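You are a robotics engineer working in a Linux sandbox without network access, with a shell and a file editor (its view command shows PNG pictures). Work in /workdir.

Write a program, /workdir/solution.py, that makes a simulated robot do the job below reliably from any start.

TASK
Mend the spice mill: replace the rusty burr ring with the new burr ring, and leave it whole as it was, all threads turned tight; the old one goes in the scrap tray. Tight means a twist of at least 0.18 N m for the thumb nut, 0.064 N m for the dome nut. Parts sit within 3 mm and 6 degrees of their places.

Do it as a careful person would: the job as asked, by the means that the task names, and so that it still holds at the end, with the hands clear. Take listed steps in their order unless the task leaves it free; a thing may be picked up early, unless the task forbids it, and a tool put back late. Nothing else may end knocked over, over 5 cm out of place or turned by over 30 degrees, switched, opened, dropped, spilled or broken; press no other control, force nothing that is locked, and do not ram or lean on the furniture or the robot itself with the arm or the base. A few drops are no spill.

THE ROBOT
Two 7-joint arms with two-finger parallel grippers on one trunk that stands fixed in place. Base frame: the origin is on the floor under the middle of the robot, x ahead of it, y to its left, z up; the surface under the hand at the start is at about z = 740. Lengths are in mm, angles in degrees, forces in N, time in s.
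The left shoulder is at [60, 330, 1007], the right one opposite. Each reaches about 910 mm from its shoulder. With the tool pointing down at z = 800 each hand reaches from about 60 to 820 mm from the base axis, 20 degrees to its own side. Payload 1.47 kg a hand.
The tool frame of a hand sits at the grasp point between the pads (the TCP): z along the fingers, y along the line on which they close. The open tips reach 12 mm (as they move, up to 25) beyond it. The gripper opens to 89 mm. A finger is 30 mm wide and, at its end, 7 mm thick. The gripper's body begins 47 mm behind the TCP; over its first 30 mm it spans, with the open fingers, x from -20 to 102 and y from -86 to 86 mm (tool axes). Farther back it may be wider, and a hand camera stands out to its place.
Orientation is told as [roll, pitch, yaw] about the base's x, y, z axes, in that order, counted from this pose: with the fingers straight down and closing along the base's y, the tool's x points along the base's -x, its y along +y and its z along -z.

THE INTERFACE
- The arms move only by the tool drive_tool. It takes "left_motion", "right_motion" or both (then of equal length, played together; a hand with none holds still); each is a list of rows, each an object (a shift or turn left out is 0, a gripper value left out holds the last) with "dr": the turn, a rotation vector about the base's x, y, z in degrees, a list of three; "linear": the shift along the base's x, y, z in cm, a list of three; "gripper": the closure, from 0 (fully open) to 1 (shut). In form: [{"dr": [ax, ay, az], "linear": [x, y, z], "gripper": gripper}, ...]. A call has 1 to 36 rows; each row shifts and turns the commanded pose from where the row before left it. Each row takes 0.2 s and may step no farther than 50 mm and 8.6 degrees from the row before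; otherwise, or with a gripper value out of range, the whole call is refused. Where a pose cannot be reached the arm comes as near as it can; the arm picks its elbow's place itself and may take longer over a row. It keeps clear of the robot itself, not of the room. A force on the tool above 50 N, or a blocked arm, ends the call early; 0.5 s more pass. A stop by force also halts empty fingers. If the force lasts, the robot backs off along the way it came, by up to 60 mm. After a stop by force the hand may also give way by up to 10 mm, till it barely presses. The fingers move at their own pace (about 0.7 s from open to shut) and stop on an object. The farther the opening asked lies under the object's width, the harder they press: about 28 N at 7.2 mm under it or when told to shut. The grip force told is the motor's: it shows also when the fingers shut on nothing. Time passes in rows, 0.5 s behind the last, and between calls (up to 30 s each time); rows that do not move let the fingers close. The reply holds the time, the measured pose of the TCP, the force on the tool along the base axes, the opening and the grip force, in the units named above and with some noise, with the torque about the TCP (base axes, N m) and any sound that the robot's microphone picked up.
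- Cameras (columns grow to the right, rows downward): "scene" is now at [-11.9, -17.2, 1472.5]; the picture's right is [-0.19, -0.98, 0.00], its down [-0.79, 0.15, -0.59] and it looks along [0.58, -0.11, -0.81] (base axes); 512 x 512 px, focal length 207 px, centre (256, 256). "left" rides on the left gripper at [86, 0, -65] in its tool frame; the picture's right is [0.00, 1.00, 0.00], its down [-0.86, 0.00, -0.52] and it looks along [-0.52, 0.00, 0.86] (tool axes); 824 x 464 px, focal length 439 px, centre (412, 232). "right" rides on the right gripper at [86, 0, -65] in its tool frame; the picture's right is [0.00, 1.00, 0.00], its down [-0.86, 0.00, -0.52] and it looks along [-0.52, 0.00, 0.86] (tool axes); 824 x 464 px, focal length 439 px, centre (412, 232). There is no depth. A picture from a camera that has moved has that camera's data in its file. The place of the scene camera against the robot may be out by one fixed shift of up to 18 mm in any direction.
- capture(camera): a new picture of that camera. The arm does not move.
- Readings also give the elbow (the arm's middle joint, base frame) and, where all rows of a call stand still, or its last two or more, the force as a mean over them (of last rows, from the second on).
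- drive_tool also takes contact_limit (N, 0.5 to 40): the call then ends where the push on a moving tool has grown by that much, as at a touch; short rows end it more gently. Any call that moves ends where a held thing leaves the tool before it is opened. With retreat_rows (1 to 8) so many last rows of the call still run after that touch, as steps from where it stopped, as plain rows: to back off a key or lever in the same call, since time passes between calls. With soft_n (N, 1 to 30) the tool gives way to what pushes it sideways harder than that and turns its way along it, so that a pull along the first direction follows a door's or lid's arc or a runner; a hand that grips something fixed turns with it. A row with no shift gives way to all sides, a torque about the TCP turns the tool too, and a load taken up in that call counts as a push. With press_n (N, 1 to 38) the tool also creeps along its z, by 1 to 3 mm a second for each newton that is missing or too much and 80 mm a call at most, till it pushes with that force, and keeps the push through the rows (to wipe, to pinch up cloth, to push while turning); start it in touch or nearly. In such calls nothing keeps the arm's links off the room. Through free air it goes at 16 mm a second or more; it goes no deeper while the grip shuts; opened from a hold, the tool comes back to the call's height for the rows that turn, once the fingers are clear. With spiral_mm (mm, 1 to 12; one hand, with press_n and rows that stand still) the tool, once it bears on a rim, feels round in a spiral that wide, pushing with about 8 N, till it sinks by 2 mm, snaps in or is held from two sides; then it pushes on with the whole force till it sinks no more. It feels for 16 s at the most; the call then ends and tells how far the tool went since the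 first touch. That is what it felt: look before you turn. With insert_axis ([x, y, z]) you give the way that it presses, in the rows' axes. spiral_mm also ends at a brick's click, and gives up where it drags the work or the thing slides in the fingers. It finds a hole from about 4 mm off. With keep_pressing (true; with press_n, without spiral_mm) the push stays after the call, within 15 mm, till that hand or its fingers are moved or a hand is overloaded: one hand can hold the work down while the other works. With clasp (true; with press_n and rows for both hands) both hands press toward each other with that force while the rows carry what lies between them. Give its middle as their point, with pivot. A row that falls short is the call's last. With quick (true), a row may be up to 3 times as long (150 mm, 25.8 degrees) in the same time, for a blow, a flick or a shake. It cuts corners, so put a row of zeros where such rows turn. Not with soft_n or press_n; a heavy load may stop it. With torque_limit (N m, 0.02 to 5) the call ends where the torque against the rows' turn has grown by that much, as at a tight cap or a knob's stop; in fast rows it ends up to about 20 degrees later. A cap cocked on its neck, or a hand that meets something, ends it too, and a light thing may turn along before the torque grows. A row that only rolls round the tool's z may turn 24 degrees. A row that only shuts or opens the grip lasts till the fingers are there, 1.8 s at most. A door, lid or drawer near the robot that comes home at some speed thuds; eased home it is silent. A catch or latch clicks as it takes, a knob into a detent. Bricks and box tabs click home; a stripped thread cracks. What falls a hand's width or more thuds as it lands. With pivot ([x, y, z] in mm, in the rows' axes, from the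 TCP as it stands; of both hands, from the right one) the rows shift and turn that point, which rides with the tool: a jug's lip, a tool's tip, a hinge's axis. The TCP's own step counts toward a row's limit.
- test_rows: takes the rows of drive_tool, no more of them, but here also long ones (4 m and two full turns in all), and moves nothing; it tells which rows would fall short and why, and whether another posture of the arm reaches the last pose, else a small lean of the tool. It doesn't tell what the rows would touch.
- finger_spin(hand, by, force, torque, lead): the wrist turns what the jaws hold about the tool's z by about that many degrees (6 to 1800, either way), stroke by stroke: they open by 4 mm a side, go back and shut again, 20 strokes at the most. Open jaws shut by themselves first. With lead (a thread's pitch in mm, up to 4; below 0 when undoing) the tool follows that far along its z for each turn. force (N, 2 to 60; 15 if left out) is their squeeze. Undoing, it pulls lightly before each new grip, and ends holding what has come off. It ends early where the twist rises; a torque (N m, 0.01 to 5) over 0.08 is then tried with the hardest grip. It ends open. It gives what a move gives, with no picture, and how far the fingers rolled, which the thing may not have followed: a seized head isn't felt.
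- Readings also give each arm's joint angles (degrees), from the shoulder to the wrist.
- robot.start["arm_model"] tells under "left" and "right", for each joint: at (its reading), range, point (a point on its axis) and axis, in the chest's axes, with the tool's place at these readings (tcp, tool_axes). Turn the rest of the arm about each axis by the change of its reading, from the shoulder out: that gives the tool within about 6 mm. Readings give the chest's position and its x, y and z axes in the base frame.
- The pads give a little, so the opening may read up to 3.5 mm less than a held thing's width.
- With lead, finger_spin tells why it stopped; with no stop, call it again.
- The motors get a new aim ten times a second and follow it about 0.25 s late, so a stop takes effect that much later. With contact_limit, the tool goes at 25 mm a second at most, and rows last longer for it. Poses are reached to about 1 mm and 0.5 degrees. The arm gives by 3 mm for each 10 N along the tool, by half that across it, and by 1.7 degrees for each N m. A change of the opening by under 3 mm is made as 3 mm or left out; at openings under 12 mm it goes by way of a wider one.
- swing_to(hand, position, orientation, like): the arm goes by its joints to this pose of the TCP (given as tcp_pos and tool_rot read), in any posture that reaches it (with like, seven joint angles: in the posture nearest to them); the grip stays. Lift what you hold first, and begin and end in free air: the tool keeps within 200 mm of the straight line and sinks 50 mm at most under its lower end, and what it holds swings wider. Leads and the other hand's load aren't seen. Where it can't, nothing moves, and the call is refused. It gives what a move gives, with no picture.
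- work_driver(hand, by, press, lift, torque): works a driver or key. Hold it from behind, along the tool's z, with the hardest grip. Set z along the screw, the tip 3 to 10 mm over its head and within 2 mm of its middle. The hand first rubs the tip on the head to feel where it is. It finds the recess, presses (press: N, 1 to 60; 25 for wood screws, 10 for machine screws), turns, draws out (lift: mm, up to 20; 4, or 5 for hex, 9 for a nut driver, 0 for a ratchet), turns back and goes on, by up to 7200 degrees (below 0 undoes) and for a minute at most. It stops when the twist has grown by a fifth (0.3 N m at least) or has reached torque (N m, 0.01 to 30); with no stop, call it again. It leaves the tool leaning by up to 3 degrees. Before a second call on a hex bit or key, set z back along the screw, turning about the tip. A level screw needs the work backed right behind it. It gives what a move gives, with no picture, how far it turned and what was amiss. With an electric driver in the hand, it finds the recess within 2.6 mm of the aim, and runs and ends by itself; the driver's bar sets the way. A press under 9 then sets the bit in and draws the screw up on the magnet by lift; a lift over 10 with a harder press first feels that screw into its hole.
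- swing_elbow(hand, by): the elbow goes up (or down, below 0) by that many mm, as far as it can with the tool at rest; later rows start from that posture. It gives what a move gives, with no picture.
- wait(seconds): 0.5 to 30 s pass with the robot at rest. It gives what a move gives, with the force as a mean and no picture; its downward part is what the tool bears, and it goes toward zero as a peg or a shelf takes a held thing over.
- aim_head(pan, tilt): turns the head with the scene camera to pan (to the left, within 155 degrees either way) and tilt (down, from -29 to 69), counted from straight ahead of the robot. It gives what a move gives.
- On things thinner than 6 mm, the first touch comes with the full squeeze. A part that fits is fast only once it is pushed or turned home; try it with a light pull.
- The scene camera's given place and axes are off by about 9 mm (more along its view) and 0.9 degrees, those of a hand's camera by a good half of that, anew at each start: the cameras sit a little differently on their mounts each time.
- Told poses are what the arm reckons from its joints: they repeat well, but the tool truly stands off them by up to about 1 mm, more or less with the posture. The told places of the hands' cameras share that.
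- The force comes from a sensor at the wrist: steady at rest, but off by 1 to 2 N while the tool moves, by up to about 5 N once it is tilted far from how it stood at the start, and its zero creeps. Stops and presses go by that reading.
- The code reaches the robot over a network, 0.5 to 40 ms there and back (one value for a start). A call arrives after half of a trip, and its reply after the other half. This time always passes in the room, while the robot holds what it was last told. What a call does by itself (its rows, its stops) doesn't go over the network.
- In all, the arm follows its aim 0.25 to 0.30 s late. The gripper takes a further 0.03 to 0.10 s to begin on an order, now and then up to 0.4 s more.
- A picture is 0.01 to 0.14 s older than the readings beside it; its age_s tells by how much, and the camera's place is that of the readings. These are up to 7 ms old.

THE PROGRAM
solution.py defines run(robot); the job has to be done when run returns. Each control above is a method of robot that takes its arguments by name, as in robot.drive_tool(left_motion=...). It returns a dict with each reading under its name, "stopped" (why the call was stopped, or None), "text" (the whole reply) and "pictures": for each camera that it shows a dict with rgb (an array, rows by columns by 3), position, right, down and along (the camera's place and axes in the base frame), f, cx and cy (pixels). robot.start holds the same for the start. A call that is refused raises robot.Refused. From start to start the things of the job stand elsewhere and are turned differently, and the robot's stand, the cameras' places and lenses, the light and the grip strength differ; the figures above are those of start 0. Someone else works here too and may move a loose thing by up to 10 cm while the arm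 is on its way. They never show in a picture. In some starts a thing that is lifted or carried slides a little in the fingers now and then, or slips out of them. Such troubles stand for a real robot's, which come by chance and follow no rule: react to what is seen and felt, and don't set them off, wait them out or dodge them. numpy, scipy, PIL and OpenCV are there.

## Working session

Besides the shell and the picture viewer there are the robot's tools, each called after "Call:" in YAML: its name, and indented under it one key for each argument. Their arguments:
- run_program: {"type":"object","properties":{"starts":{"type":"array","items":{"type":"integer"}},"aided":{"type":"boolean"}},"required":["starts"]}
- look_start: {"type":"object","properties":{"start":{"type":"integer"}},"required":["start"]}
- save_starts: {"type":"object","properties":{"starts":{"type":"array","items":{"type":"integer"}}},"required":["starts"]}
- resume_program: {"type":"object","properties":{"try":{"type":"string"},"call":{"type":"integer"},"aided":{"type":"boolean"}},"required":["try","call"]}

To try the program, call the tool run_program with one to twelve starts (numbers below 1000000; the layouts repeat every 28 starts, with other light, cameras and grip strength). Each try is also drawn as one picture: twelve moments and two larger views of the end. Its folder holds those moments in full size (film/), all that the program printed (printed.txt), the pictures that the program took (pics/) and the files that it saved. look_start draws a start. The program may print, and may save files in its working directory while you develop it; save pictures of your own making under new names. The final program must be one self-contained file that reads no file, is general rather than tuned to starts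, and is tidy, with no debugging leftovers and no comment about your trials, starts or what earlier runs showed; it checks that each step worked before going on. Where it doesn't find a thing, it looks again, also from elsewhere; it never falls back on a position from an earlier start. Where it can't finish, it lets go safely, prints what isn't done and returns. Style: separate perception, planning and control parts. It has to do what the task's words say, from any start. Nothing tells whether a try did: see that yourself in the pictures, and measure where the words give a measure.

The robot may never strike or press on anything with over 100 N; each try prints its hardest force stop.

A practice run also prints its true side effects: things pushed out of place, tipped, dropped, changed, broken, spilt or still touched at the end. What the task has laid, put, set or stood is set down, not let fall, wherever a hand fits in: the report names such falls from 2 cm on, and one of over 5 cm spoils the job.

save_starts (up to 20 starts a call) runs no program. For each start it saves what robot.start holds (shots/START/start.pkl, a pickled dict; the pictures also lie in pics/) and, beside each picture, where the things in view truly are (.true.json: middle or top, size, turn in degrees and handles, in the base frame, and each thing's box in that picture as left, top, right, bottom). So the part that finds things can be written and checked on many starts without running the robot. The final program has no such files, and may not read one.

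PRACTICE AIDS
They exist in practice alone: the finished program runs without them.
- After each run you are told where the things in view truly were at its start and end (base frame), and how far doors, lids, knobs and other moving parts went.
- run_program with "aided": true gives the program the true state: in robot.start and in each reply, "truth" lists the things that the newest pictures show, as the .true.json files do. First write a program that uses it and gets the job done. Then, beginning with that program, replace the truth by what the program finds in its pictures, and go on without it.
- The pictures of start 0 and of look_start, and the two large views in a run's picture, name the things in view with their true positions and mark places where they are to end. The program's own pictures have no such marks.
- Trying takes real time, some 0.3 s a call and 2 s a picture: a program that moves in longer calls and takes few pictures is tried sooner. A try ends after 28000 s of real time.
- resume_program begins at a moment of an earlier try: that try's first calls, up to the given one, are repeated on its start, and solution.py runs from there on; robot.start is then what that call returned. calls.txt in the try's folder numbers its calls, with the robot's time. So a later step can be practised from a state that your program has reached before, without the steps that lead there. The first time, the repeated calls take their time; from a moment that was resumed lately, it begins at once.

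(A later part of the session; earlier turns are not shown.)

```bash
cd /workdir && cat src/a_geometry.py src/b_things.py
```

```text
"""Mends the spice mill: takes it apart, swaps the burr ring and puts it together again.

Parts of this file: geometry and the shapes of things, perception, planning, control, and the job.
Lengths are in mm, angles in degrees, forces in N; poses are 4 x 4 matrices.
"""
import collections
import functools

import cv2
import numpy as np
from scipy import ndimage
from scipy.spatial.transform import Rotation

# ======================================================================================
# Geometry
# ======================================================================================

UP = np.array([0.0, 0.0, 1.0])


def pose(position=(0, 0, 0), rotation=None):
    result = np.eye(4)
    result[:3, 3] = position
    if rotation is not None:
        result[:3, :3] = rotation
    return result


def shift(x=0.0, y=0.0, z=0.0):
    return pose((x, y, z))


def turn(axis, degrees):
    """A turn about 'x', 'y', 'z' or a unit vector through the origin."""
    axis = np.eye(3)['xyz'.index(axis)] if isinstance(axis, str) else np.asarray(axis, float)
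    return pose(rotation=cv2.Rodrigues(axis * np.radians(degrees))[0])


def inverse(frame):
    return pose(-frame[:3, :3].T @ frame[:3, 3], frame[:3, :3].T)


def apply(frame, points):
    return np.asarray(points, float) @ frame[:3, :3].T + frame[:3, 3]


def nudge(step):
    """The pose of a small motion: a shift and a rotation vector in radians."""
    return pose(step[:3], cv2.Rodrigues(np.array(step[3:], float))[0])


def turn_between(first, second):
    """The rotation vector, in degrees and base axes, from one pose to another."""
    return Rotation.from_matrix(second[:3, :3] @ first[:3, :3].T).as_rotvec(degrees=True)


def distance(first, second):
    return float(np.linalg.norm(first[:3, 3] - second[:3, 3]))


def angle_between(first, second):
    return float(np.linalg.norm(turn_between(first, second)))


def raised(frame, height):
    return shift(z=height) @ frame


def unit(vector):
    return vector / (np.linalg.norm(vector) + 1e-9)


def wrap(degrees, period=360.0):
    return (degrees + period / 2) % period - period / 2


def bearing(vector):
    return float(np.degrees(np.arctan2(vector[1], vector[0])))


def heading(degrees):
    return np.array([np.cos(np.radians(degrees)), np.sin(np.radians(degrees)), 0.0])


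def yaw_of(frame):
    return bearing(frame[:3, 1]) - 90


def tilt_of(frame):
    return float(np.degrees(np.arccos(np.clip(frame[2, 2], -1, 1))))


def upright(position, yaw=0.0):
    return pose(position) @ turn('z', yaw)


def attitude(yaw, lean=0.0):
    """The tool pointing down, with its body leant toward the yaw and its camera on the other side."""
    return turn('z', yaw) @ turn('y', lean + 180)


def circle(radius, corners=48, phase=0.0):
    angles = np.radians(phase + np.arange(corners) * 360 / corners)
    return np.reshape(radius, (-1, 1)) * np.column_stack([np.cos(angles), np.sin(angles)])


def hexagon(across_flats, corners=6):
    """A hexagon with flats facing +x and -x, drawn with a multiple of six points."""
    angles = 30 + np.arange(corners) * 360 / corners
    return circle(across_flats / 2 / np.cos(np.radians(wrap(angles, 60))), corners, 30)


def rectangle(x0, x1, y0, y1):
    return np.array([[x1, y0], [x1, y1], [x0, y1], [x0, y0]], float)


class Shape:
    """A surface of flat faces, with each edge and the normals of the two faces that meet in it."""

    def __init__(self, triangles, edges, normals):
        self.triangles, self.edges, self.normals = triangles, edges, normals

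    def __add__(self, other):
        return Shape(np.concatenate([self.triangles, other.triangles]), np.concatenate([self.edges, other.edges]),
                     np.concatenate([self.normals, other.normals]))

    def radius(self):
        """Half the largest extent."""
        return float(np.ptp(self.edges.reshape(-1, 3), axis=0).max() / 2)

    def middle(self):
        return (self.edges.min((0, 1)) + self.edges.max((0, 1))) / 2

    def points(self):
        """Points all over the surface, at most about 8 mm apart."""
        weights = np.array([(i, j, 12 - i - j) for i in range(13) for j in range(13 - i)]) / 12
        points = (weights @ self.triangles).reshape(-1, 3)
        points = points[np.argsort(-np.linalg.norm(points - self.middle, axis=1))]
        return points[np.unique(np.floor(points / [8, 8, 4]).astype(int), axis=0, return_index=True)[1]]

    def placed(self, frame):
        return Shape(apply(frame, self.triangles), apply(frame, self.edges), self.normals @ frame[:3, :3].T)

    def outline(self, eye, crease=40.0):
        """The edges that draw the shape for an eye: its silhouette and the creases that face the eye."""
        facing = np.einsum('nkj,nj->nk', self.normals, eye - self.edges.mean(1)) > 0
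        sharp = np.sum(self.normals[:, 0] * self.normals[:, 1], 1) < np.cos(np.radians(crease))
        return self.edges[(facing[:, 0] != facing[:, 1]) | (sharp & facing.all(1))]


def loft(loops, hollow=False):
    """A solid through (outline, height) loops that go up its outside, and down its bore if it is hollow."""
    rings = [np.column_stack([outline, np.full(len(outline), float(z))]) for outline, z in loops]
    if hollow:
        rings = [rings[-1]] + rings + [rings[0]]
    else:
        rings = [np.broadcast_to(rings[0].mean(0), rings[0].shape)] + rings
        rings.append(np.broadcast_to(rings[-1].mean(0), rings[-1].shape))
    rings = np.array(rings)
    ahead = np.roll(rings, -1, 1)
    a, b, c, d = rings[:-1], ahead[:-1], ahead[1:], rings[1:]
    normals = np.cross(c - a, d - b)
    normals /= np.linalg.norm(normals, axis=2, keepdims=True)
    first = 1 if hollow else 0
    edges = [np.stack([a[1:], b[1:]], 2), np.stack([a[first:], d[first:]], 2)]
    sides = [np.stack([normals[:-1], normals[1:]], 2), np.stack([normals, np.roll(normals, 1, 1)], 2)[first:]]
    triangles = np.concatenate([np.stack(corners, 2)[first:] for corners in ((a, b, c), (a, c, d))]).reshape(-1, 3, 3)
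    areas = np.linalg.norm(np.cross(triangles[:, 1] - triangles[:, 0], triangles[:, 2] - triangles[:, 0]), axis=1)
    return Shape(triangles[areas > 1e-6], np.concatenate(edges).reshape(-1, 2, 3),
                 np.concatenate(sides).reshape(-1, 2, 3))


def lathe(profile, corners=32, hollow=False):
    return loft([(circle(radius, corners), z) for radius, z in profile], hollow)


def prism(outline, z0, z1):
    return loft([(outline, z0), (outline, z1)])


# ======================================================================================
# The things of the job. The mill's frame lies on its axis, in the top of the wooden box;
# a part's frame lies on its axis, in its underside.
# ======================================================================================

TABLE_HEIGHT = 740.0
BOX_HEIGHT = 82.0
STUDS = ((52.0, 52.0), (-52.0, -52.0))
STUD_HEIGHT = 18.0
PLATE = 4.0
BOSS_TOP = 72.0
HUB_HEIGHT = 7.0
SPINDLE_TOP = 90.5
SOCKET_DEPTH = 12.0
RING_HEIGHT = 26.0
KNOB = np.array([-80.0, 0.0, 26.0])
TRAY_FLOOR = 4.0


def dome_profile(radius, z0, z1):
    return [(radius * np.cos(a), z0 + (z1 - z0) * np.sin(a)) for a in np.radians([0, 20, 40, 60, 80])]


def rounded_rectangle(x, y, radius):
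    arc = circle(radius, 16)
    corners = np.roll(rectangle(radius - x, x - radius, radius - y, y - radius), -1, 0)
    return np.concatenate([arc[np.arange(4 * k, 4 * k + 5) % 16] + corner for k, corner in enumerate(corners)])


def box_shape():
    wall, socket = circle(66 / np.cos(np.radians(wrap(np.arange(24) * 15.0, 90))), 24), hexagon(44.8, 24)
    socket = np.roll(socket, 2, 0)
    shape = loft([(wall, 8 - BOX_HEIGHT), (wall, 0), (socket, 0), (socket, -SOCKET_DEPTH)])
    return shape + prism(rectangle(-80, 80, -80, 80), -BOX_HEIGHT, 8 - BOX_HEIGHT)


def hopper_shape():
    shape = prism(rectangle(-65, 65, -65, 65), 0, PLATE)
    for stud in STUDS:
        shape += lathe([(4, PLATE - 0.1), (4, PLATE + 0.05)], 16).placed(shift(*stud))
    shape += lathe([(30.5, PLATE), (30.5, 23.5), (43, 50), (43, 56), (39.8, 56), (28, 23.5), (28, PLATE)], 40, True)
    shape += prism(rectangle(-40, 40, -5.1, 5.1), 51, 55.9)
    return shape + lathe([(11, 48), (11, BOSS_TOP), (5.6, BOSS_TOP), (5.6, 48)], 24, True)


def crank_shape():
    hub, hole = circle(11, 24, 30), hexagon(8.8, 24)
    shape = loft([(hub, 0), (hub, 6.7), (hole, 6.7), (hole, 0)], True)
    shape += prism(rectangle(-88, -8, -7, 7), 0.6, 5.8)
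    knob = lathe([(5.8, 5.8), (5.8, 10.8), (12, 18.4)] + dome_profile(12, 32.8, 39.8), 24)
    return shape + knob.placed(shift(KNOB[0]))


def spindle_shape():
    shank = hexagon(8.2, 24)
    cone, shaft, thread, tip = (circle(radius, 24, 30) for radius in (14.5, 5, 3, 2.7))
    return loft([(cone, -SOCKET_DEPTH), (shaft, 9), (shaft, 73), (shank, 73), (shank, 78), (thread, 78),
                 (thread, SPINDLE_TOP - 0.7), (tip, SPINDLE_TOP)])


BOX = box_shape()
STUD = lathe([(3, 0), (3, STUD_HEIGHT - 0.7), (2.7, STUD_HEIGHT)], 16)
HOPPER = hopper_shape()
CRANK = crank_shape()
SPINDLE = spindle_shape()
SHANK = prism(hexagon(8.2), 73.5, 78)
SPINDLE_THREAD = lathe([(3, 78), (3, SPINDLE_TOP)])
THUMB_NUT = lathe([(6.3, 0), (6.3, 4), (13.2, 4), (13.2, 14), (3.25, 14), (3.25, 0)], 32, True)
DOME_NUT = lathe([(11.7, 0), (11.7, 12)] + dome_profile(11.2, 12, 20)[1:], 24)
RING = loft([(hexagon(44, 36), 0), (hexagon(44, 36), RING_HEIGHT), (circle(18.6, 36, 30), RING_HEIGHT),
             (circle(15, 36, 30), 0)], True)
TRAY = loft([(rounded_rectangle(60 - inset, 50 - inset, 12.5 - inset), z) for inset, z in (
    (9, 0), (4, 1.5), (1, 5), (0, 10), (0, 25), (3, 25), (3, 12), (4, 8), (7, 5), (11, TRAY_FLOOR))])


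def tip_depth(gap):
    """How far the fingertips reach beyond the TCP at this opening."""
    return float(np.interp(gap, [0, 14, 25, 36, 49, 67, 89], [24.3, 25.4, 25.1, 24.5, 23.2, 19.4, 12.2]))


def finger_shape(gap):
    """Both fingers with their knuckles in the tool's frame."""
    tip, inner, knuckle = tip_depth(gap), gap / 2 - 0.5, float(np.interp(gap, [30, 89], [68, 88]))
    finger = loft([(rectangle(-15.5, 15.5, inner, outer), z) for outer, z in (
        (knuckle, -70), (knuckle, tip - 58), (inner + 18, tip - 42), (inner + 14, tip - 18), (inner + 8.5, tip - 17),
        (inner + 8.5, tip))])
    return finger + finger.placed(turn('z', 180))


@functools.lru_cache(None)
def hand_shape(gap):
    """The fingers, the gripper's body with its camera, and the wrist."""
    shape = finger_shape(gap)
    for x0, x1, y, z0, z1 in ((-24, 24, 48, -150, -46), (-52, -20, 25, -110, -75), (20, 102, 18, -85, -50),
                              (-45, 45, 45, -300, -150)):
        shape += prism(rectangle(x0, x1, -y, y), z0, z1)
    return shape


class Thing:
    """Something in the scene. It lies by itself, or rides on a carrier: another thing or a hand.

    It looks the same after a turn by its period; 0 stands for any turn.
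    """

    def __init__(self, name, shape, period):
        self.name, self.shape, self.period = name, shape, period
        self.carrier = self.local = None
        self.lost = False

    @property
    def known(self):
        return self.local is not None and not self.lost

    @property
    def pose(self):
        return self.local if self.carrier is None else self.carrier.pose @ self.local

    def put(self, frame, carrier=None):
        self.carrier, self.lost = carrier, False
        self.local = frame if carrier is None else inverse(carrier.pose) @ frame


class Part(Thing):
    """A part that comes off the mill.

    It sits on its base at a height, meets it on the way down within its depth of that seat, and is well
    clear of it when lifted by its rise. Its grips are poses of the tool in its own frame, and its width
    is what lies between the pads.
    """

    def __init__(self, name, shape, period, base, height, depth, rise, width, grips):
        super().__init__(name, shape, period)
        self.base, self.height, self.depth, self.rise = base, height, depth, rise
        self.width, self.opening, self.grips = width, width + 14, grips

    @property
    def seat(self):
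        return self.base.pose @ shift(z=self.height)

    @property
    def mounted(self):
        return self.carrier is self.base


class Nut(Part):
    """A nut with a 1 mm thread, whose turns are also the mm from where the thread begins to the seat.

    It is turned in strokes of a span, and home to a firm twist, well above the one that counts as tight.
    """

    def __init__(self, name, shape, base, height, depth, width, grip_height, turns, span, tight, firm):
        grips = [shift(z=grip_height) @ attitude(yaw) for yaw in range(0, 360, 30)]
        super().__init__(name, shape, 0, base, height, depth, depth + 18, width, grips)
        self.grip_height, self.opening = grip_height, width + 10
        self.turns, self.span, self.tight, self.firm = turns, span, tight, firm


def ring_grips():
    """Grips on two flats, with the hand leant over so that the spindle passes the gripper's body."""
    return [shift(z=RING_HEIGHT) @ attitude(yaw, lean) @ shift(6, 0, -17)
            for lean in (40, 48) for yaw in range(30, 390, 60)]
```

```bash
cd /workdir && cat src/e_plan.py
```

```text
# ======================================================================================
# Planning: reach, clearance, routes, grips and places to put things down
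# ======================================================================================

HOVER = 45.0
PADS = shift(z=17)


class Trouble(Exception):
    """A step didn't work out as planned."""


class Arm:
    """What an arm can reach, reckoned with its elbow up."""

    SPARE = 8.0

    def __init__(self, start, side):
        model = start['arm_model'][side]
        joints, axis = np.array(model['point'], float), np.array(model['tool_axes'][2], float)
        self.shoulder = np.array(start['chest position'], float) + joints[0]
        self.upper, self.fore = np.linalg.norm(joints[3] - joints[0]), np.linalg.norm(joints[4] - joints[3])
        self.droop = np.degrees(np.arccos(abs(unit(joints[4] - joints[3]) @ model['axis'][4])))
        self.length = (model['tcp'] - joints[4]) @ axis
        self.offset = np.linalg.norm(model['tcp'] - joints[4] - self.length * axis)
        self.side = 1 if side == 'left' else -1
        self.home = self.facing([330, 420 * self.side, 1100], 180 - 120 * self.side)

    def azimuth(self, position):
        return bearing(np.asarray(position) - self.shoulder)

    def facing(self, position, roll, lean=0.0):
        """The tool at a position, with its wrist rolled from 0 to 360."""
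        return pose(position) @ attitude(self.azimuth(position) + roll, lean)

    def wrist(self, tool):
        axis = tool[:3, 2]
        out = tool[:3, 3] - self.length * axis - self.shoulder
        return self.shoulder + out - self.offset * unit(out - (out @ axis) * axis)

    def elbow(self, tool):
        out = self.wrist(tool) - self.shoulder
        span, along = np.linalg.norm(out), unit(out)
        ahead = np.clip((span ** 2 + self.upper ** 2 - self.fore ** 2) / (2 * span), -self.upper, self.upper)
        return self.shoulder + ahead * along + np.sqrt(self.upper ** 2 - ahead ** 2) * unit(UP - along[2] * along)

    def margin(self, tool):
        """How much farther the arm could stretch."""
        return self.upper + self.fore - np.linalg.norm(self.wrist(tool) - self.shoulder)

    def wrist_angles(self, tool):
        """The roll of the tool, from 0 to 360, and its bend from the forearm."""
        wrist = self.wrist(tool)
        forearm = apply(turn(heading(self.azimuth(wrist) + 90), self.droop), unit(wrist - self.elbow(tool)))
        hinge = np.cross(forearm, tool[:3, 2])
        return (np.degrees(np.arctan2(-hinge @ tool[:3, 0], hinge @ tool[:3, 1])) % 360,
                np.degrees(np.arccos(np.clip(forearm @ tool[:3, 2], -1, 1))))

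    def within_reach(self, tool, most=25.0):
        """The tool, tipped about its pads toward the shoulder by as little as brings it within reach."""
        pads = pose((tool @ PADS)[:3, 3])
        axis = heading(self.azimuth(tool[:3, 3]) - 90)
        for tip in np.arange(0, most + 0.1, 0.5):
            tipped = pads @ turn(axis, tip) @ inverse(pads) @ tool
            if self.margin(tipped) >= self.SPARE:
                break
        return tipped

    def strain(self, tool):
        """How awkward a pose is: 0 at ease, infinite beyond reach."""
        tipped = self.within_reach(tool, 4)
        margin, (roll, bend) = self.margin(tipped), self.wrist_angles(tipped)
        excess = np.array([(40 - margin) / (40 - self.SPARE), (margin - 380) / 100, (abs(roll - 180) - 125) / 40,
                           (35 - bend) / 27, (bend - 120) / 40])
        if excess.max() > 1:
            return np.inf
        return np.maximum(excess, 0).sum() + 2 * angle_between(tool, tipped)

    def bones(self, tool):
        """Points along the forearm and the hand."""
        joints = [self.elbow(tool), self.wrist(tool), *apply(tool, [[0, 0, -self.length], [0, 0, -60]])]
        return np.concatenate([np.linspace(first, second, 6) for first, second in zip(joints, joints[1:])])

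    def path(self, start, goal, step):
        """Poses on the straight way to a goal, turning the way round that the wrist allows."""
        winding = [self.azimuth(self.wrist(tool)) + self.wrist_angles(tool)[0] for tool in (start, goal)]
        spin = wrap(yaw_of(goal) - yaw_of(start))
        spin += 360 * round((winding[1] - winding[0] - spin) / 360)
        first, last = (turn('z', -yaw_of(tool)) @ pose(rotation=tool[:3, :3]) for tool in (start, goal))
        tip = np.radians(turn_between(first, last))
        count = int(np.ceil(max(1, distance(start, goal) / step, np.hypot(spin, np.degrees(np.linalg.norm(tip))) / 7.5)))
        return [upright(start[:3, 3] + share * (goal - start)[:3, 3], yaw_of(start) + share * spin)
                @ nudge([0, 0, 0, *(share * tip)]) @ first for share in np.arange(1, count + 1) / count]


class Obstacles:
    """The heights to stay above. Ground that wasn't seen to be bare is taken to rise steeply."""

    def __init__(self, table, things, arm, other_hand=None):
        self.table, self.arm = table, arm
        self.bones = other_hand and other_hand.arm.bones(other_hand.pose)
        self.tight = table.tops(things + [other_hand] if other_hand else things)
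        self.loose = ndimage.maximum_filter(self.tight, 7)
        self.doubt = self.table.height + np.minimum(1.5 * self.table.strangeness, 280)

    def passable(self, points):
        cells, heights = self.table.index(points), points[:, 2]
        return np.all(heights > np.maximum(self.loose[cells] + 9, self.doubt[cells] - 10))

    def hazard(self, points):
        """How near to harm it is to bring these points down: 0 in the clear, infinite in a known thing."""
        cells, heights = self.table.index(points), points[:, 2]
        if np.any(heights < self.tight[cells] - 1.5):
            return np.inf
        close = (heights < self.loose[cells]) & (self.loose[cells] > self.table.height)
        return max(np.max(self.doubt[cells] - heights), 0) / 20 + 0.6 * close.any()

    def crowding(self, tool):
        """How near the arm comes to the other one."""
        if self.bones is None:
            return 0.0
        apart = np.linalg.norm(self.arm.bones(tool)[:, None] - self.bones, axis=2).min()
        return np.inf if apart < 130 else max(200 - apart, 0) / 25


Choice = collections.namedtuple('Choice', 'cost hand tool')


def cheapest(choices, what):
    best = min(choices, key=lambda choice: choice.cost, default=None)
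    if best is None or not np.isfinite(best.cost):
        raise Trouble(f'found no way to {what}')
    return best


def alike(frame, period):
    """The poses in which a thing of this period looks as it does in a frame."""
    return [frame @ turn('z', yaw) for yaw in range(0, 360, period or 30)]


class Planner:
    """Chooses hands, poses and routes from what is known of the scene; moves nothing."""

    def __init__(self, scene):
        self.scene = scene

    def obstacles_now(self, hand):
        scene = self.scene
        return Obstacles(scene.table, scene.things(hand.load), hand.arm, scene.other_hand(hand))

    def obstacles_for(self, hand, part):
        """What is in the way when a part is on the table: the other hand for the dome nut, a bare mill for a ring."""
        scene = self.scene
        gone = [other for other in scene.parts if other.carrier and part.shape is RING]
        return Obstacles(scene.table, scene.things(part, *gone), hand.arm,
                         scene.other_hand(hand) if part is scene.dome_nut else None)

    def route(self, hand, goal, gap):
        """The corners of the lowest clear way to a goal: straight up, across and straight down."""
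        obstacles = self.obstacles_now(hand)
        body = hand_shape(round(gap)).points
        if hand.load:
            body = np.concatenate([body, apply(hand.load.local, hand.load.shape.points)])
        lowest = max(hand.aim[2, 3], goal[2, 3])
        for height in np.arange(lowest, max(lowest, self.scene.table.height + 420) + 1, 8):
            up, over = (hand.arm.within_reach(raised(tool, height - tool[2, 3])) for tool in (hand.aim, goal))
            if all(obstacles.passable(apply(tool, body)) for tool in [up, *hand.arm.path(up, over, 12)]):
                return up, over, hand.arm.within_reach(goal)
        raise Trouble('found no clear way for the hand')

    def views_round_mill(self, hand):
        """Poses above the mill from which the hand's camera sees it from all round."""
        arm = hand.arm
        return [arm.facing(apply(self.scene.mill.pose, [0, 0, 160]), 180 + arm.side * roll, lean)
                for roll, lean in ((-135, 0), (-45, 0), (-30, 30), (45, 0), (120, 0))]

    def lookouts(self, hand, place, rolls=(100, 260), height=250):
        """Poses from which the hand's camera sees the table round a place."""
        obstacles = self.obstacles_now(hand)
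        above = np.array([*place[:2], self.scene.table.height + height])
        tools = [hand.arm.within_reach(hand.arm.facing(above, roll)) for roll in rolls]
        return [tool for tool in tools if np.isfinite(hand.arm.strain(tool) + obstacles.crowding(tool))]

    @staticmethod
    def effort(hand, tool, rise):
        """The cost of working at a pose and straight above it."""
        return max(hand.arm.strain(tool), hand.arm.strain(raised(tool, rise)))

    @staticmethod
    def reluctance(hand):
        """A hand whose camera is not yet calibrated is used only where it is clearly better."""
        return 0.0 if hand.camera.calibrated else 2.5

    def stroke_middle(self, hand, nut):
        """The tool on a seated nut, halfway through a stroke; at a stud it keeps its camera off the hopper."""
        position = apply(nut.seat, [0, 0, nut.grip_height])
        if nut is self.scene.dome_nut:
            return hand.arm.facing(position, 180)
        return pose(position) @ attitude(bearing(self.scene.mill.pose[:3, 3] - position))

    def stroke_end(self, hand, nut, way, height=0.0):
        """The tool at the anticlockwise (1) or clockwise (-1) end of a stroke, on a nut at a height over its seat."""
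        return raised(self.stroke_middle(hand, nut), height) @ turn('z', -way * nut.span / 2)

    def nut_effort(self, hand, nut):
        return max(self.effort(hand, self.stroke_end(hand, nut, way), nut.turns + 4) for way in (-1, 1))

    def thumb_nut_hand(self, nut):
        return cheapest((Choice(self.nut_effort(hand, nut) + self.reluctance(hand), hand, None)
                         for hand in self.scene.hands), f'reach a {nut.name}').hand

    def crank_hands(self):
        """The hand that works on the dome nut and the crank, and the one that holds the crank's knob."""
        scene = self.scene
        grip = scene.crank.pose @ scene.crank.grips[0]
        choices = [Choice(max(self.nut_effort(worker, scene.dome_nut), self.effort(worker, grip, scene.crank.rise))
                          + self.reluctance(worker) + min(hold.cost for hold in self.holds(holder)), worker, holder)
                   for worker, holder in (scene.hands, scene.hands[::-1])]
        return cheapest(choices, 'hold the crank and turn the dome nut')[1:]

    def holds(self, hand):
        """Grips on the crank's knob from beyond it, with the hand lying low and its camera underneath."""
        crank = self.scene.crank
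        knob = pose(apply(crank.pose, KNOB))
        tools = [knob @ attitude(yaw_of(crank.pose) + hand.arm.side * -swing, -60) @ shift(z=-13)
                 for swing in (20, 0, 35)]
        return [Choice(0.5 * rank + max(hand.arm.strain(tool), hand.arm.strain(tool @ shift(z=-70))), hand, tool)
                for rank, tool in enumerate(tools)]

    def grip_cost(self, hand, obstacles, part, frame, grip):
        """The cost of holding a part in a frame, to take it up from there or to leave it there."""
        tool = frame @ grip
        cost = self.effort(hand, tool, HOVER / 2)
        if np.isfinite(cost):
            cost += obstacles.crowding(tool) + obstacles.hazard(apply(tool, hand_shape(part.opening).points))
        return cost

    def grip_on_mill(self, part, hands):
        """The hand and the grip that lift a part off the mill."""
        choices = [Choice(self.effort(hand, part.pose @ grip, part.rise) + self.reluctance(hand)
                          + (min(spot.cost for spot in self.tray_spots(hand, grip)) if part is self.scene.old_ring else 0),
                          hand, grip) for hand in hands for grip in part.grips]
        return cheapest(choices, f'take the {part.name} off the mill')

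    def grip_on_table(self, part, hands, seats=()):
        """The hand and the grip that take a loose part up, so that it can go to one of the seats."""
        choices = []
        for hand in hands:
            obstacles = self.obstacles_for(hand, part)
            for grip in part.grips:
                onward = min((self.effort(hand, seat @ grip, part.rise) for seat in seats), default=0)
                choices.append(Choice(self.grip_cost(hand, obstacles, part, part.pose, grip) + onward
                                      + self.reluctance(hand), hand, grip))
        return cheapest(choices, f'take up the {part.name}')

    def tray_spots(self, hand, grip):
        """The ways to stand the old ring in the middle of the tray; each holds the tool's pose."""
        ring = self.scene.old_ring
        obstacles = self.obstacles_for(hand, ring)
        return [Choice(self.grip_cost(hand, obstacles, ring, frame, grip), hand, frame @ grip)
                for frame in alike(raised(self.scene.tray.pose, TRAY_FLOOR), 30)]

    def parking(self, hand, part, grip, reserved=(), shunned=()):
        """The tool's pose that stands a part on bare table, below the reserved points and off the shunned places."""
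        table = self.scene.table
        obstacles = self.obstacles_for(hand, part)
        ceiling = np.full(table.bare.shape, np.inf)
        for points in reserved:
            np.minimum.at(ceiling, table.index(points), points[:, 2] - 6)
        ceiling = ndimage.minimum_filter(ceiling, 5)
        solid = part.shape.points - [*part.shape.middle[:2], 0]
        foot = solid[solid[:, 2] < 3] * 0.55
        grip = shift(*-part.shape.middle[:2]) @ grip
        places = table.cells[::2, ::2][table.room[::2, ::2] >= 16]
        costs = (np.linalg.norm((places - self.scene.mill.pose[:3, 3])[:, :2], axis=1) / 150
                 + np.maximum(32 - table.room[table.index(places)], 0) / 8)
        for place in shunned:
            costs[np.linalg.norm((places - place)[:, :2], axis=1) < 40] = np.inf
        best = Choice(np.inf, hand, None)
        for k in np.argsort(costs):
            if costs[k] >= best.cost:
                break
            for frame in alike(upright(places[k], yaw_of(self.scene.mill.pose)), 30):
                points = apply(frame, solid)
                if table.bare[table.index(apply(frame, foot))].all() and np.all(points[:, 2] < ceiling[table.index(points)]):
                    cost = costs[k] + obstacles.hazard(points) + abs(wrap(yaw_of(frame @ grip) - yaw_of(hand.aim))) / 400
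                    if cost < best.cost:
                        cost += self.grip_cost(hand, obstacles, part, frame, grip)
                    if cost < best.cost:
                        best = Choice(cost, hand, frame @ grip)
        return cheapest([best], f'put the {part.name} down').tool

    def reserved(self, part):
        """The room that parked parts have to leave for the rings and for the hopper."""
        scene, clouds = self.scene, []
        ring = scene.new_ring
        if not ring.mounted and part is not ring:
            _, hand, grip = self.grip_on_table(ring, scene.hands, alike(ring.seat, 60))
            clouds.append(apply(ring.pose @ grip, hand_shape(ring.opening).points))
        if scene.old_ring.mounted:
            _, hand, grip = self.grip_on_mill(scene.old_ring, scene.hands)
            tool = cheapest(self.tray_spots(hand, grip), 'reach the tray').tool
            clouds.append(apply(tool, hand_shape(ring.opening).points))
            if scene.hopper.mounted and part is not scene.hopper:
                _, hand, grip = self.grip_on_mill(scene.hopper, scene.hands)
                tool = self.parking(hand, scene.hopper, grip, clouds)
                clouds += [apply(tool @ inverse(grip), HOPPER.points), apply(tool, hand_shape(scene.hopper.opening).points)]
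        return clouds
```

```bash
cd /workdir && cat src/c_vision.py src/d_scene.py
```

```text
# ======================================================================================
# Perception: pictures, and the fitting of shapes to their edges
# ======================================================================================

CAMERA_MOUNT = shift(86, 0, -65) @ turn('y', -31.0) @ turn('z', 90)


class Camera:
    """How a hand's camera truly sits against its mount."""

    def __init__(self):
        self.error = np.eye(4)
        self.calibrated = False


class View:
    """One picture of a hand's camera, with the fingers that hide a part of it."""

    def __init__(self, picture, camera, tcp, gap):
        axes = np.column_stack([picture['right'], picture['down'], picture['along']])
        self.tool = pose(tcp, Rotation.from_matrix(axes).as_matrix() @ CAMERA_MOUNT[:3, :3].T)
        self.camera = camera
        self.focal = float(picture['f'])
        self.centre = np.array([picture['cx'], picture['cy']], float) - 0.5
        self.fingers = finger_shape(gap).placed(self.tool)
        self.tones, self.contrast = tones_of(np.asarray(picture['rgb'], np.float32))
        self.size = np.array(self.contrast.shape[::-1])

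    @property
    def pose(self):
        return self.tool @ CAMERA_MOUNT @ self.camera.error

    @property
    def eye(self):
        return self.pose[:3, 3]

    def project(self, points):
        local = apply(inverse(self.pose), points)
        return local[..., :2] / np.maximum(local[..., 2:], 1.0) * self.focal + self.centre

    def scale(self, point):
        """Pixels to the mm at a point."""
        return self.focal / max(apply(inverse(self.pose), point)[2], 50.0)

    def contains(self, pixels, border=4):
        return np.all((pixels >= border) & (pixels <= self.size - 1 - border), -1)

    def silhouette(self, shapes, margin=3):
        """The pixels that show the fingers or one of the shapes."""
        mask = np.zeros(self.contrast.shape, np.uint8)
        triangles = np.concatenate([shape.triangles for shape in [self.fingers, *shapes]])
        triangles = triangles[np.all(apply(inverse(self.pose), triangles)[..., 2] > 10, 1)]
        for corners in self.project(triangles).round().astype(np.int32):
            cv2.fillConvexPoly(mask, corners, 1)
        return cv2.dilate(mask, np.ones((2 * margin + 1,) * 2, np.uint8)) > 0

    def hidden(self, points, shapes, slack=1.0):
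        """Which points lie behind the fingers or one of the shapes."""
        triangles = np.concatenate([shape.triangles for shape in [self.fingers, *shapes]]) - self.eye
        normals = np.cross(triangles[:, 1] - triangles[:, 0], triangles[:, 2] - triangles[:, 0])
        offsets = np.sum(normals * triangles[:, 0], 1)
        triangles, normals, offsets = (values[offsets < 0] for values in (triangles, normals, offsets))
        rays = points - self.eye
        rays *= 1 - slack / np.linalg.norm(rays, axis=1, keepdims=True)
        covered = rays @ normals.T < offsets
        for k in range(3):
            covered &= rays @ np.cross(triangles[:, k], triangles[:, k - 1]).T >= 0
        return covered.any(1)

    def edge_field(self, others=None):
        """At each pixel, the direction of its edge as a vector of twice the angle; blank on the other shapes."""
        dx, dy = (cv2.Sobel(self.tones, -1, *order) / 4 for order in ((1, 0), (0, 1)))
        xx, yy, xy = ((first * second).sum(2) for first, second in ((dx, dx), (dy, dy), (dx, dy)))
        field = np.dstack([xx - yy, 2 * xy]) / (xx + yy + (1.5 * self.contrast) ** 2)[..., None]
        if others is not None:
            field[self.silhouette(others, 2)] = 0
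        return field


def tones_of(rgb):
    """Lightness and two colour differences on a log scale, and the step in them that stands out of the grain."""
    smooth = cv2.GaussianBlur(rgb, (0, 0), 0.7) + 14
    red, green, blue = np.moveaxis(np.log(smooth), 2, 0)
    tones = np.dstack([(red + green + blue) / 3, 0.9 * (red - green), 0.6 * (green - blue)])
    level = cv2.blur(smooth.mean(2), (7, 7))
    grain = np.median(np.linalg.norm(tones[2:] - tones[:-2], axis=2) * level[1:-1])
    return tones, np.hypot(0.022, 1.5 * grain / level).astype(np.float32)


def sample(image, pixels):
    """Reads an image between its pixels; outside of it, zeros."""
    flat = np.asarray(pixels, np.float32).reshape(-1, 2)
    rows = np.concatenate([flat, np.zeros((256 - len(flat) % 256, 2), np.float32)]).reshape(-1, 256, 2)
    values = cv2.remap(image, rows, None, cv2.INTER_LINEAR)
    return values.reshape(-1, *image.shape[2:])[:len(flat)].reshape(*pixels.shape[:-1], *image.shape[2:])


class Trace:
    """Points along the edges that draw a shape in a view, in the shape's own frame.

    Where the other shapes are given, only points that the picture shows are kept.
    """

    def __init__(self, view, shape, frame, others=None, most=500):
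        self.view = view
        edges = shape.outline(apply(inverse(frame), view.eye))
        ends = view.project(apply(frame, edges))
        lengths = np.minimum(np.linalg.norm(ends[:, 1] - ends[:, 0], axis=1), 300)
        reached = np.cumsum(lengths)
        marks = np.arange(0.1, reached[-1], max(2.5, reached[-1] / most))
        index = np.searchsorted(reached, marks)
        along = edges[index, 1] - edges[index, 0]
        points = edges[index, 1] - along * ((reached[index] - marks) / lengths[index])[:, None]
        placed = apply(frame, points)
        shown = view.contains(view.project(placed)) | (others is None)
        shown[shown] = ~view.hidden(placed[shown], [shape.placed(frame), *(others or [])])
        self.points = points[shown]
        self.tangents = (along / np.linalg.norm(along, axis=1, keepdims=True))[shown]

    def __len__(self):
        return len(self.points)

    def pixels(self, frame):
        """Where the points fall in the picture, and the directions across their edges."""
        pixels = self.view.project(apply(frame, self.points))
        along = self.view.project(apply(frame, self.points + 0.2 * self.tangents)) - pixels
        along /= np.linalg.norm(along, axis=1, keepdims=True) + 1e-9
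        return pixels, along[:, ::-1] * [1, -1]

    def agreement(self, frame, shifts, field):
        """For each shift of the frame, how well an edge field runs along the points."""
        x, y = self.pixels(frame)[1].T
        values = sample(field, self.view.project(apply(frame, self.points) + shifts[:, None]))
        return (values[..., 0] @ (x * x - y * y) + values[..., 1] @ (2 * x * y)) / (len(self) + 10)

    def match(self, frame, reach):
        """Finds each point's nearest clear edge; keeps its line in the picture and a weight."""
        pixels, self.across = self.pixels(frame)
        offsets = np.arange(-reach - 1.5, reach + 1.51, 0.5)
        lines = np.clip(pixels[:, None] + offsets[:, None] * self.across[:, None], 1, self.view.size - 2)
        along = self.across[:, None, ::-1] * [1, -1]
        tones = sum(sample(self.view.tones, lines + side * along) for side in (-1, 0, 1)) / 3
        strength = np.linalg.norm(tones[:, 4:] - tones[:, :-4], axis=2)
        before, here, after, offsets = strength[:, :-2], strength[:, 1:-1], strength[:, 2:], offsets[3:-3]
        contrast = sample(self.view.contrast, pixels)[:, None] + 1e-3
        clear = here ** 2 / (here ** 2 + contrast ** 2) * ((here >= before) & (here > after))
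        best = np.argmax(clear * np.exp(-0.5 * (offsets / (0.7 * reach)) ** 2), 1)
        before, here, after, self.weights = (values[np.arange(len(best)), best]
                                             for values in (before, here, after, clear))
        found = offsets[best] + 0.25 * (before - after) / np.minimum(before - 2 * here + after, -1e-6)
        self.levels = np.sum(pixels * self.across, 1) + np.where(self.weights > 0, found, 0)

    def misses(self, frame):
        return np.sum(self.view.project(apply(frame, self.points)) * self.across, 1) - self.levels

    def support(self, frame):
        """For each point, from 0 to 1, how clearly an edge passes through it."""
        self.match(frame, 2.5)
        return self.weights * np.exp(-0.5 * (self.misses(frame) / 0.9) ** 2)


Sighting = collections.namedtuple('Sighting', 'pose support points')


def sighting(traces, frame):
    support = np.concatenate([trace.support(frame) for trace in traces])
    return Sighting(frame, float(support.sum() / (len(support) + 8)), len(support))


def robust_fit(misses, start, spread, weights, scale):
    """Reweighted least squares on small parameters, which are expected within their spread of zero."""
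    free = np.flatnonzero(spread)
    base = misses(start)
    slopes = np.column_stack([(misses(start + 1e-4 * axis) - base) / 1e-4 for axis in np.eye(len(start))[free]])
    springs = 3 / spread[free] ** 2
    step = np.zeros(len(free))
    for _ in range(5):
        trust = weights / (1 + ((base + slopes @ step) / scale) ** 2) ** 2
        normal = slopes.T @ (slopes * trust[:, None]) + np.diag(springs)
        step = np.linalg.solve(normal, -springs * start[free] - slopes.T @ (trust * base))
    result = start.copy()
    result[free] += step
    return result


def freedom(shifts, turns):
    """How far a pose may be off: three shifts in mm and three turns in degrees; 0 holds it fast."""
    return np.concatenate([shifts, np.radians(turns)])


LEVEL = freedom((8, 8, 0), (0, 0, 10))


def fit(views, shape, frame, spread=LEVEL, others=(), pivot=None, reaches=(5, 4, 3, 2, 2)):
    """Moves a shape onto the edges in the views, along and about the axes of a pivot or its own."""
    pivot = frame if pivot is None else pivot

    def moved(change):
        return pivot @ nudge(change) @ inverse(pivot) @ frame

    change = np.zeros(6)
    for turn_number, reach in enumerate(reaches):
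        if turn_number % 3 == 0:
            traces = [Trace(view, shape, moved(change), others) for view in views]
        for trace in traces:
            trace.match(moved(change), reach)
        change = robust_fit(lambda trial: np.concatenate([trace.misses(moved(trial)) for trace in traces]), change,
                            spread, np.concatenate([trace.weights for trace in traces]), reach / 2.5)
    return sighting(traces, moved(change))


def grid(*spans):
    """All combinations of steps; each span is (reach, step)."""
    axes = [np.arange(-round(reach / step), round(reach / step) + 1) * step for reach, step in spans]
    return np.stack(np.meshgrid(*axes, indexing='ij'), -1).reshape(-1, len(axes))


def sweep(view, shape, frames, shifts, field, others=None):
    """For each of the frames, its best shift on an edge field; gives (agreement, frame), the best first."""
    found = []
    for frame in frames:
        scores = Trace(view, shape, frame, others, 160).agreement(frame, shifts, field)
        found.append((scores.max(), pose(shifts[scores.argmax()]) @ frame))
    return sorted(found, key=lambda entry: -entry[0])


def blurred(field, pixels):
    return cv2.GaussianBlur(field, (0, 0), max(pixels, 1.0))


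def search_step(shape):
    """The steps, in mm and in degrees, that a search for this shape may take."""
    step = float(np.clip(shape.radius / 9, 1.5, 6))
    return step, float(np.degrees(2 * step / shape.radius))


def fit_among(view, shape, frame, trials, shifts, spread, others, pivot=None):
    """Fits a shape where it is expected, unless one of the trial frames at one of the shifts is clearly better."""
    step = np.linalg.norm(shifts[1] - shifts[0])
    field = blurred(view.edge_field(), 0.8 * step * view.scale(frame[:3, 3]))
    guesses = sweep(view, shape, trials, shifts, field, others)[:3]
    expected = fit([view], shape, frame, spread, others, pivot)
    best = best_of(fit([view], shape, guess, spread, others, pivot) for _, guess in guesses)
    return best if best.support > expected.support + 0.04 else expected


def fit_nearby(view, shape, frame, reach, swing, others, spread=LEVEL):
    """Finds a shape that may have moved on its level by a reach in mm and a swing in degrees."""
    step, turn_step = search_step(shape)
    step = min(step, reach / 4)
    trials = [frame @ turn('z', yaw) for (yaw,) in grid((swing, turn_step))]
    return fit_among(view, shape, frame, trials, grid((reach, step), (reach, step), (0, 1)), spread, others)


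def fit_in_hand(view, shape, frame, others):
    """Finds a held shape that may have slid or swung between the pads."""
    pads = view.tool @ shift(z=17)
    trials = [pads @ turn('y', swing) @ inverse(pads) @ frame for (swing,) in grid((16, 4))]
    shifts = grid((9, 1), (0, 1), (9, 1)) @ pads[:3, :3].T
    return fit_among(view, shape, frame, trials, shifts, freedom((3, 0.7, 3), (0.7, 4, 0.7)), others, pads)


def best_of(sightings):
    return max(sightings, key=lambda seen: seen.support, default=Sighting(None, 0.0, 0))


def search(views, shape, stances, centre, reach, others=(), possible=None):
    """Searches a square of a level plane for a shape in one of its stances; gives the best sighting."""
    step, _ = search_step(shape)
    tile = 100.0
    shifts = grid((tile / 2, step), (tile / 2, step), (0, 1))
    guesses = []
    for view in views:
        field, found = view.edge_field(others), []
        for middle in centre + grid((reach, tile), (reach, tile), (0, 1)):
            places = shifts if possible is None else shifts[possible(middle + shifts)]
            places = places[view.contains(view.project(middle + places))]
            if len(places):
                frames = [pose(middle) @ stance for stance in stances]
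                found += sweep(view, shape, frames, places, blurred(field, step * view.scale(middle)))[:2]
        guesses += [guess for _, guess in sorted(found, key=lambda entry: -entry[0])[:4]]

    def settle(guess, reaches):
        return fit(views, shape, guess, LEVEL, others, pose(guess[:3, 3]), reaches)

    best = best_of(settle(guess, (7, 5, 4, 3, 2, 2)) for guess in guesses)
    if best.pose is None:
        return best
    return best_of(settle(pose(side) @ best.pose, (3, 3, 2, 2)) for side in grid((3, 3), (3, 3), (0, 1)))


def calibrate(views, shape, frame, others):
    """Finds the camera's error together with the pose of an upright shape that it saw from several sides."""
    camera = views[0].camera
    traces = [own_trace(view, shape, frame, others) for view in views]
    spread = np.concatenate([freedom((8, 8, 15), (1.5, 1.5, 1.5)), freedom((30, 30, 10), (0, 0, 10))])

    def misses(change):
        camera.error = nudge(change[:6])
        return np.concatenate([trace.misses(frame @ nudge(change[6:])) for trace in traces])

    change = np.zeros(12)
    for reach in (30, 12, 6, 3, 2, 2, 2):
        if reach <= 3:
            traces = [Trace(view, shape, frame @ nudge(change[6:]), others) for view in views]
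            for trace in traces:
                trace.match(frame @ nudge(change[6:]), reach)
        change = robust_fit(misses, change, spread, np.concatenate([trace.weights for trace in traces]), reach / 2.5)
        misses(change)
    return sighting(traces, frame @ nudge(change[6:]))


def own_trace(view, shape, frame, others):
    """Matches a shape's edges in one view, wherever the camera's unknown error has put them."""
    field = view.edge_field()
    ray = apply(inverse(view.pose), frame[:3, 3])
    axes = view.pose[:3, :3] @ np.column_stack([[1, 0, 0], [0, 1, 0], ray / ray[2]])
    for reach, step, blur in ((24, 2.4, 4.0), (4, 0.8, 1.5)):
        shifts = grid((reach, step), (reach, step), (1.3 * reach, 2 * step)) @ axes.T
        frame = sweep(view, shape, [frame], shifts, blurred(field, blur), others)[0][1]
    frame = fit([view], shape, frame, freedom((5, 5, 5), (2, 2, 3)), others).pose
    trace = Trace(view, shape, frame, others)
    trace.match(frame, 2)
    return trace


# ======================================================================================
# Perception: what is known of the scene
# ======================================================================================

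class TableMap:
    """Where the table round the mill is bare. One picture with an edge or another colour on a cell rules it out."""

    CELL = 4.0
    REACH = 560.0

    def __init__(self, centre, views, things, blockers):
        self.centre, self.height = centre, centre[2]
        count = 2 * round(self.REACH / self.CELL) + 1
        self.cells = (centre + grid(*[(self.REACH, self.CELL)] * 2, (0, 1))).reshape(count, count, 3)
        self.near = np.linalg.norm(self.cells - centre, axis=2) < 150
        plain, marked = np.zeros((2, count, count), bool)
        for view in views:
            seen, rough = self.read(view, blockers(view))
            plain |= seen & ~rough
            marked |= seen & rough
        patches, _ = ndimage.label(ndimage.binary_opening(plain & ~marked, np.ones((3, 3))))
        self.bare = np.isin(patches, patches[self.near]) & (patches > 0)
        covered = self.distance_from(self.tops(things) > self.height) < 24
        self.room = self.distance_from(~self.bare)
        self.strangeness = self.distance_from(self.bare | covered)

    def read(self, view, shapes):
        """The cells that a view shows, and those that don't look like bare table."""
        pixels = view.project(self.cells)
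        rays = view.eye - self.cells
        seen = view.contains(pixels, 8) & (np.linalg.norm(rays, axis=2) < 2.2 * rays[..., 2])
        seen &= sample(view.silhouette(shapes, 9).astype(np.float32), pixels) == 0
        tones = cv2.GaussianBlur(view.tones, (0, 0), 1.2)
        steps = np.linalg.norm(np.dstack([cv2.Sobel(tones, -1, *order) / 4 for order in ((1, 0), (0, 1))]), axis=2)
        rough = sample(cv2.dilate(steps / view.contrast, np.ones((5, 5), np.uint8)), pixels) > 1.0
        colours = sample(tones, pixels)[..., 1:]
        usual = seen & self.near & ~rough
        if usual.sum() < 200:
            return np.zeros_like(seen), rough
        return seen, rough | (np.linalg.norm(colours - np.median(colours[usual], 0), axis=2) > 0.1)

    def index(self, points):
        cells = np.round((points[..., :2] - self.cells[0, 0, :2]) / self.CELL).astype(int)
        return tuple(np.moveaxis(np.clip(cells, 0, len(self.cells) - 1), -1, 0))

    def distance_from(self, cells):
        return ndimage.distance_transform_edt(~cells) * self.CELL

    def tops(self, things):
        """For each cell, the height of the highest of the things on it."""
        tops = np.full(self.near.shape, self.height)
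        for thing in things:
            points = apply(thing.pose, thing.shape.points)
            np.maximum.at(tops, self.index(points), points[:, 2])
        tops[[0, -1]] = tops[:, [0, -1]] = self.height
        return ndimage.maximum_filter(tops, 3)


def stances(shape, period):
    """The turns about the upright that a search has to try."""
    count = max(int(np.ceil(period / search_step(shape)[1])), 1)
    return [turn('z', period * k / count) for k in range(count)]


class Scene:
    """The things of the job and where they were last seen."""

    def __init__(self, hands):
        self.hands = hands
        self.table = None
        self.mill = Thing('spice mill', BOX, 180)
        self.spindle = Thing('spindle', SPINDLE, 60)
        self.studs = [Thing('stud', STUD, 0) for _ in STUDS]
        self.tray = Thing('scrap tray', TRAY, 180)
        self.old_ring, self.new_ring = (
            Part(f'{age} burr ring', RING, 60, self.mill, height=-SOCKET_DEPTH, depth=SOCKET_DEPTH, rise=112, width=44,
                 grips=ring_grips()) for age in ('rusty', 'new'))
        self.hopper = Part('hopper', HOPPER, 180, self.mill, height=0, depth=43, rise=102, width=22,
                           grips=[shift(z=81) @ attitude(yaw) for yaw in (0, 180)])
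        self.crank = Part('crank', CRANK, 360, self.spindle, height=BOSS_TOP, depth=19, rise=36, width=14,
                          grips=[shift(-30, 0, 26.5) @ attitude(180)])
        self.thumb_nuts = [Nut('thumb nut', THUMB_NUT, stud, height=PLATE, depth=14, width=25, grip_height=29,
                               turns=6.0, span=80, tight=0.18, firm=0.28) for stud in self.studs]
        self.dome_nut = Nut('dome nut', DOME_NUT, self.spindle, height=BOSS_TOP + HUB_HEIGHT, depth=12, width=24,
                            grip_height=27, turns=6.5, span=240, tight=0.064, firm=0.17)
        self.parts = [self.dome_nut, self.crank, *self.thumb_nuts, self.hopper, self.old_ring, self.new_ring]

    def things(self, *left_out):
        things = [self.mill, self.spindle, *self.studs, self.tray, *self.parts]
        return [thing for thing in things if thing.known and thing not in left_out]

    def other_hand(self, hand):
        return self.hands[1 - self.hands.index(hand)]

    def blockers(self, view, *left_out):
        """The shapes that may hide something in a view."""
        hands = [hand for hand in self.hands if hand.camera is not view.camera]
        return [thing.shape.placed(thing.pose) for thing in self.things(*left_out) + hands]

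    def body(self):
        """The things that make up the mill's rigid body at present, and their shape in the mill's frame."""
        things = [self.mill, *self.studs, *(part for part in (self.hopper, *self.thumb_nuts) if part.mounted)]
        shapes = [thing.shape.placed(inverse(self.mill.pose) @ thing.pose) for thing in things]
        return things, sum(shapes[1:], shapes[0])

    def assume_whole_mill(self, frame):
        self.mill.put(frame)
        self.spindle.put(frame, self.mill)
        for stud, place in zip(self.studs, STUDS):
            stud.put(frame @ shift(*place), self.mill)
        for part in (self.old_ring, self.hopper, *self.thumb_nuts, self.dome_nut):
            part.put(part.seat, part.base)

    def find_mill(self, view, centre):
        """Searches a view for the mill; its place is good only to the error of the camera."""
        things, shape = self.body()
        level = np.array([*centre[:2], self.mill.pose[2, 3]])
        yaws = [turn('z', yaw_of(self.mill.pose) - 90) @ stance for stance in stances(shape, 180)]
        seen = search([view], shape, yaws, level, 300)
        if seen.support > 0.38:
            self.mill.put(seen.pose)
        return seen.support > 0.38

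    def calibrate(self, views):
        """Finds a camera's error and the mill's pose from views of the mill from all round."""
        things, shape = self.body()
        camera, results = views[0].camera, []
        for quarter in (0, 90):
            camera.error = np.eye(4)
            seen = calibrate(views, shape, self.mill.pose @ turn('z', quarter), self.blockers(views[0], *things))
            results.append((seen, camera.error))
            if self.crank.known:
                break
        seen, error = max(results, key=lambda result: result[0].support)
        camera.calibrated = seen.support > 0.45
        camera.error = error if camera.calibrated else np.eye(4)
        if camera.calibrated:
            self.mill.put(seen.pose)
        return camera.calibrated

    def find_crank(self, views):
        """Finds which way the crank points on the spindle, and how it sags."""
        crank = self.crank
        others = self.blockers(views[0], crank)
        frames = [crank.seat @ turn('z', yaw) for yaw in range(0, 360, 3)]
        fields = [blurred(view.edge_field(), 4) for view in views]
        scores = [sum(sweep(view, CRANK, [frame], np.zeros((1, 3)), field, others)[0][0]
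                      for view, field in zip(views, fields)) for frame in frames]
        seen = fit(views, CRANK, frames[np.argmax(scores)], freedom((1, 1, 1), (0, 4, 5)), others,
                   reaches=(10, 7, 5, 3, 2, 2))
        if seen.support > 0.4:
            crank.put(seen.pose, self.spindle)
        return seen.support > 0.4

    def map_table(self, views):
        self.table = TableMap(apply(self.mill.pose, [0, 0, -BOX_HEIGHT]), views, self.things(), self.blockers)

    def find(self, thing, views, centre, reach):
        """Searches the table for a loose thing that stands upright."""
        table = self.table
        off_bare = table.distance_from(table.bare)
        taken = table.tops(self.things(thing)) > table.height

        def possible(points):
            return (off_bare[table.index(points)] < 90) & ~taken[table.index(points)]

        seen = search(views, thing.shape, stances(thing.shape, thing.period), np.array([*centre[:2], table.height]),
                      reach, self.blockers(views[0], thing), possible)
        found = seen.support > 0.47 and seen.points > 120
        if found:
            thing.put(seen.pose)
        return found

    def refit(self, thing, view):
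        """Looks for a loose thing near its known place."""
        seen = fit_nearby(view, thing.shape, thing.pose, 10, 12 if thing.period else 0, self.blockers(view, thing))
        if seen.support > 0.44:
            thing.put(seen.pose)
        return seen.support > 0.44

    def refit_mill(self, view):
        """Looks for the mill near its known place; a view that shows too little of it changes nothing."""
        things, shape = self.body()
        seen = fit_nearby(view, shape, self.mill.pose, 6, 0, self.blockers(view, *things), freedom((4, 4, 1), (0, 0, 1)))
        if seen.points < 130:
            return True
        if seen.support > 0.36:
            self.mill.put(seen.pose)
        return seen.support > 0.36

    def refit_spindle(self, view):
        """Looks for the bare spindle, which may stand a little off the mill's axis, and for the turn of its hexagon."""
        others = self.blockers(view, self.spindle)
        seen = fit_nearby(view, SPINDLE, self.spindle.pose, 6, 0, others, freedom((3, 3, 0), (0, 0, 0)))
        if seen.points < 60:
            return True
        if seen.support < 0.42:
            return False
        others.append(SPINDLE_THREAD.placed(seen.pose))
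        shank = best_of(fit([view], SHANK, seen.pose @ turn('z', yaw), freedom((1, 1, 0.5), (0, 0, 6)), others,
                            reaches=(3, 2, 2, 2)) for yaw in range(-30, 30, 6))
        yaw = yaw_of(shank.pose if shank.support > 0.45 else seen.pose)
        self.spindle.put(upright(seen.pose[:3, 3], yaw), self.mill)
        return True

    def refit_held(self, part, view):
        """Looks whether a held part has slid or swung between the pads."""
        seen = fit_in_hand(view, part.shape, part.pose, self.blockers(view, part))
        if seen.support > 0.45 and (distance(seen.pose, part.pose) > 1.5 or angle_between(seen.pose, part.pose) > 3):
            part.put(seen.pose, part.carrier)

    def see_on_seat(self, part, view):
        """Looks how high and how level a part stands over its seat."""
        shifts = grid((0, 1), (0, 1), (10, 1)) + 10 * UP
        return fit_among(view, part.shape, part.pose, [part.pose], shifts, freedom((1, 1, 2), (2, 2, 2)),
                         self.blockers(view, part))
```

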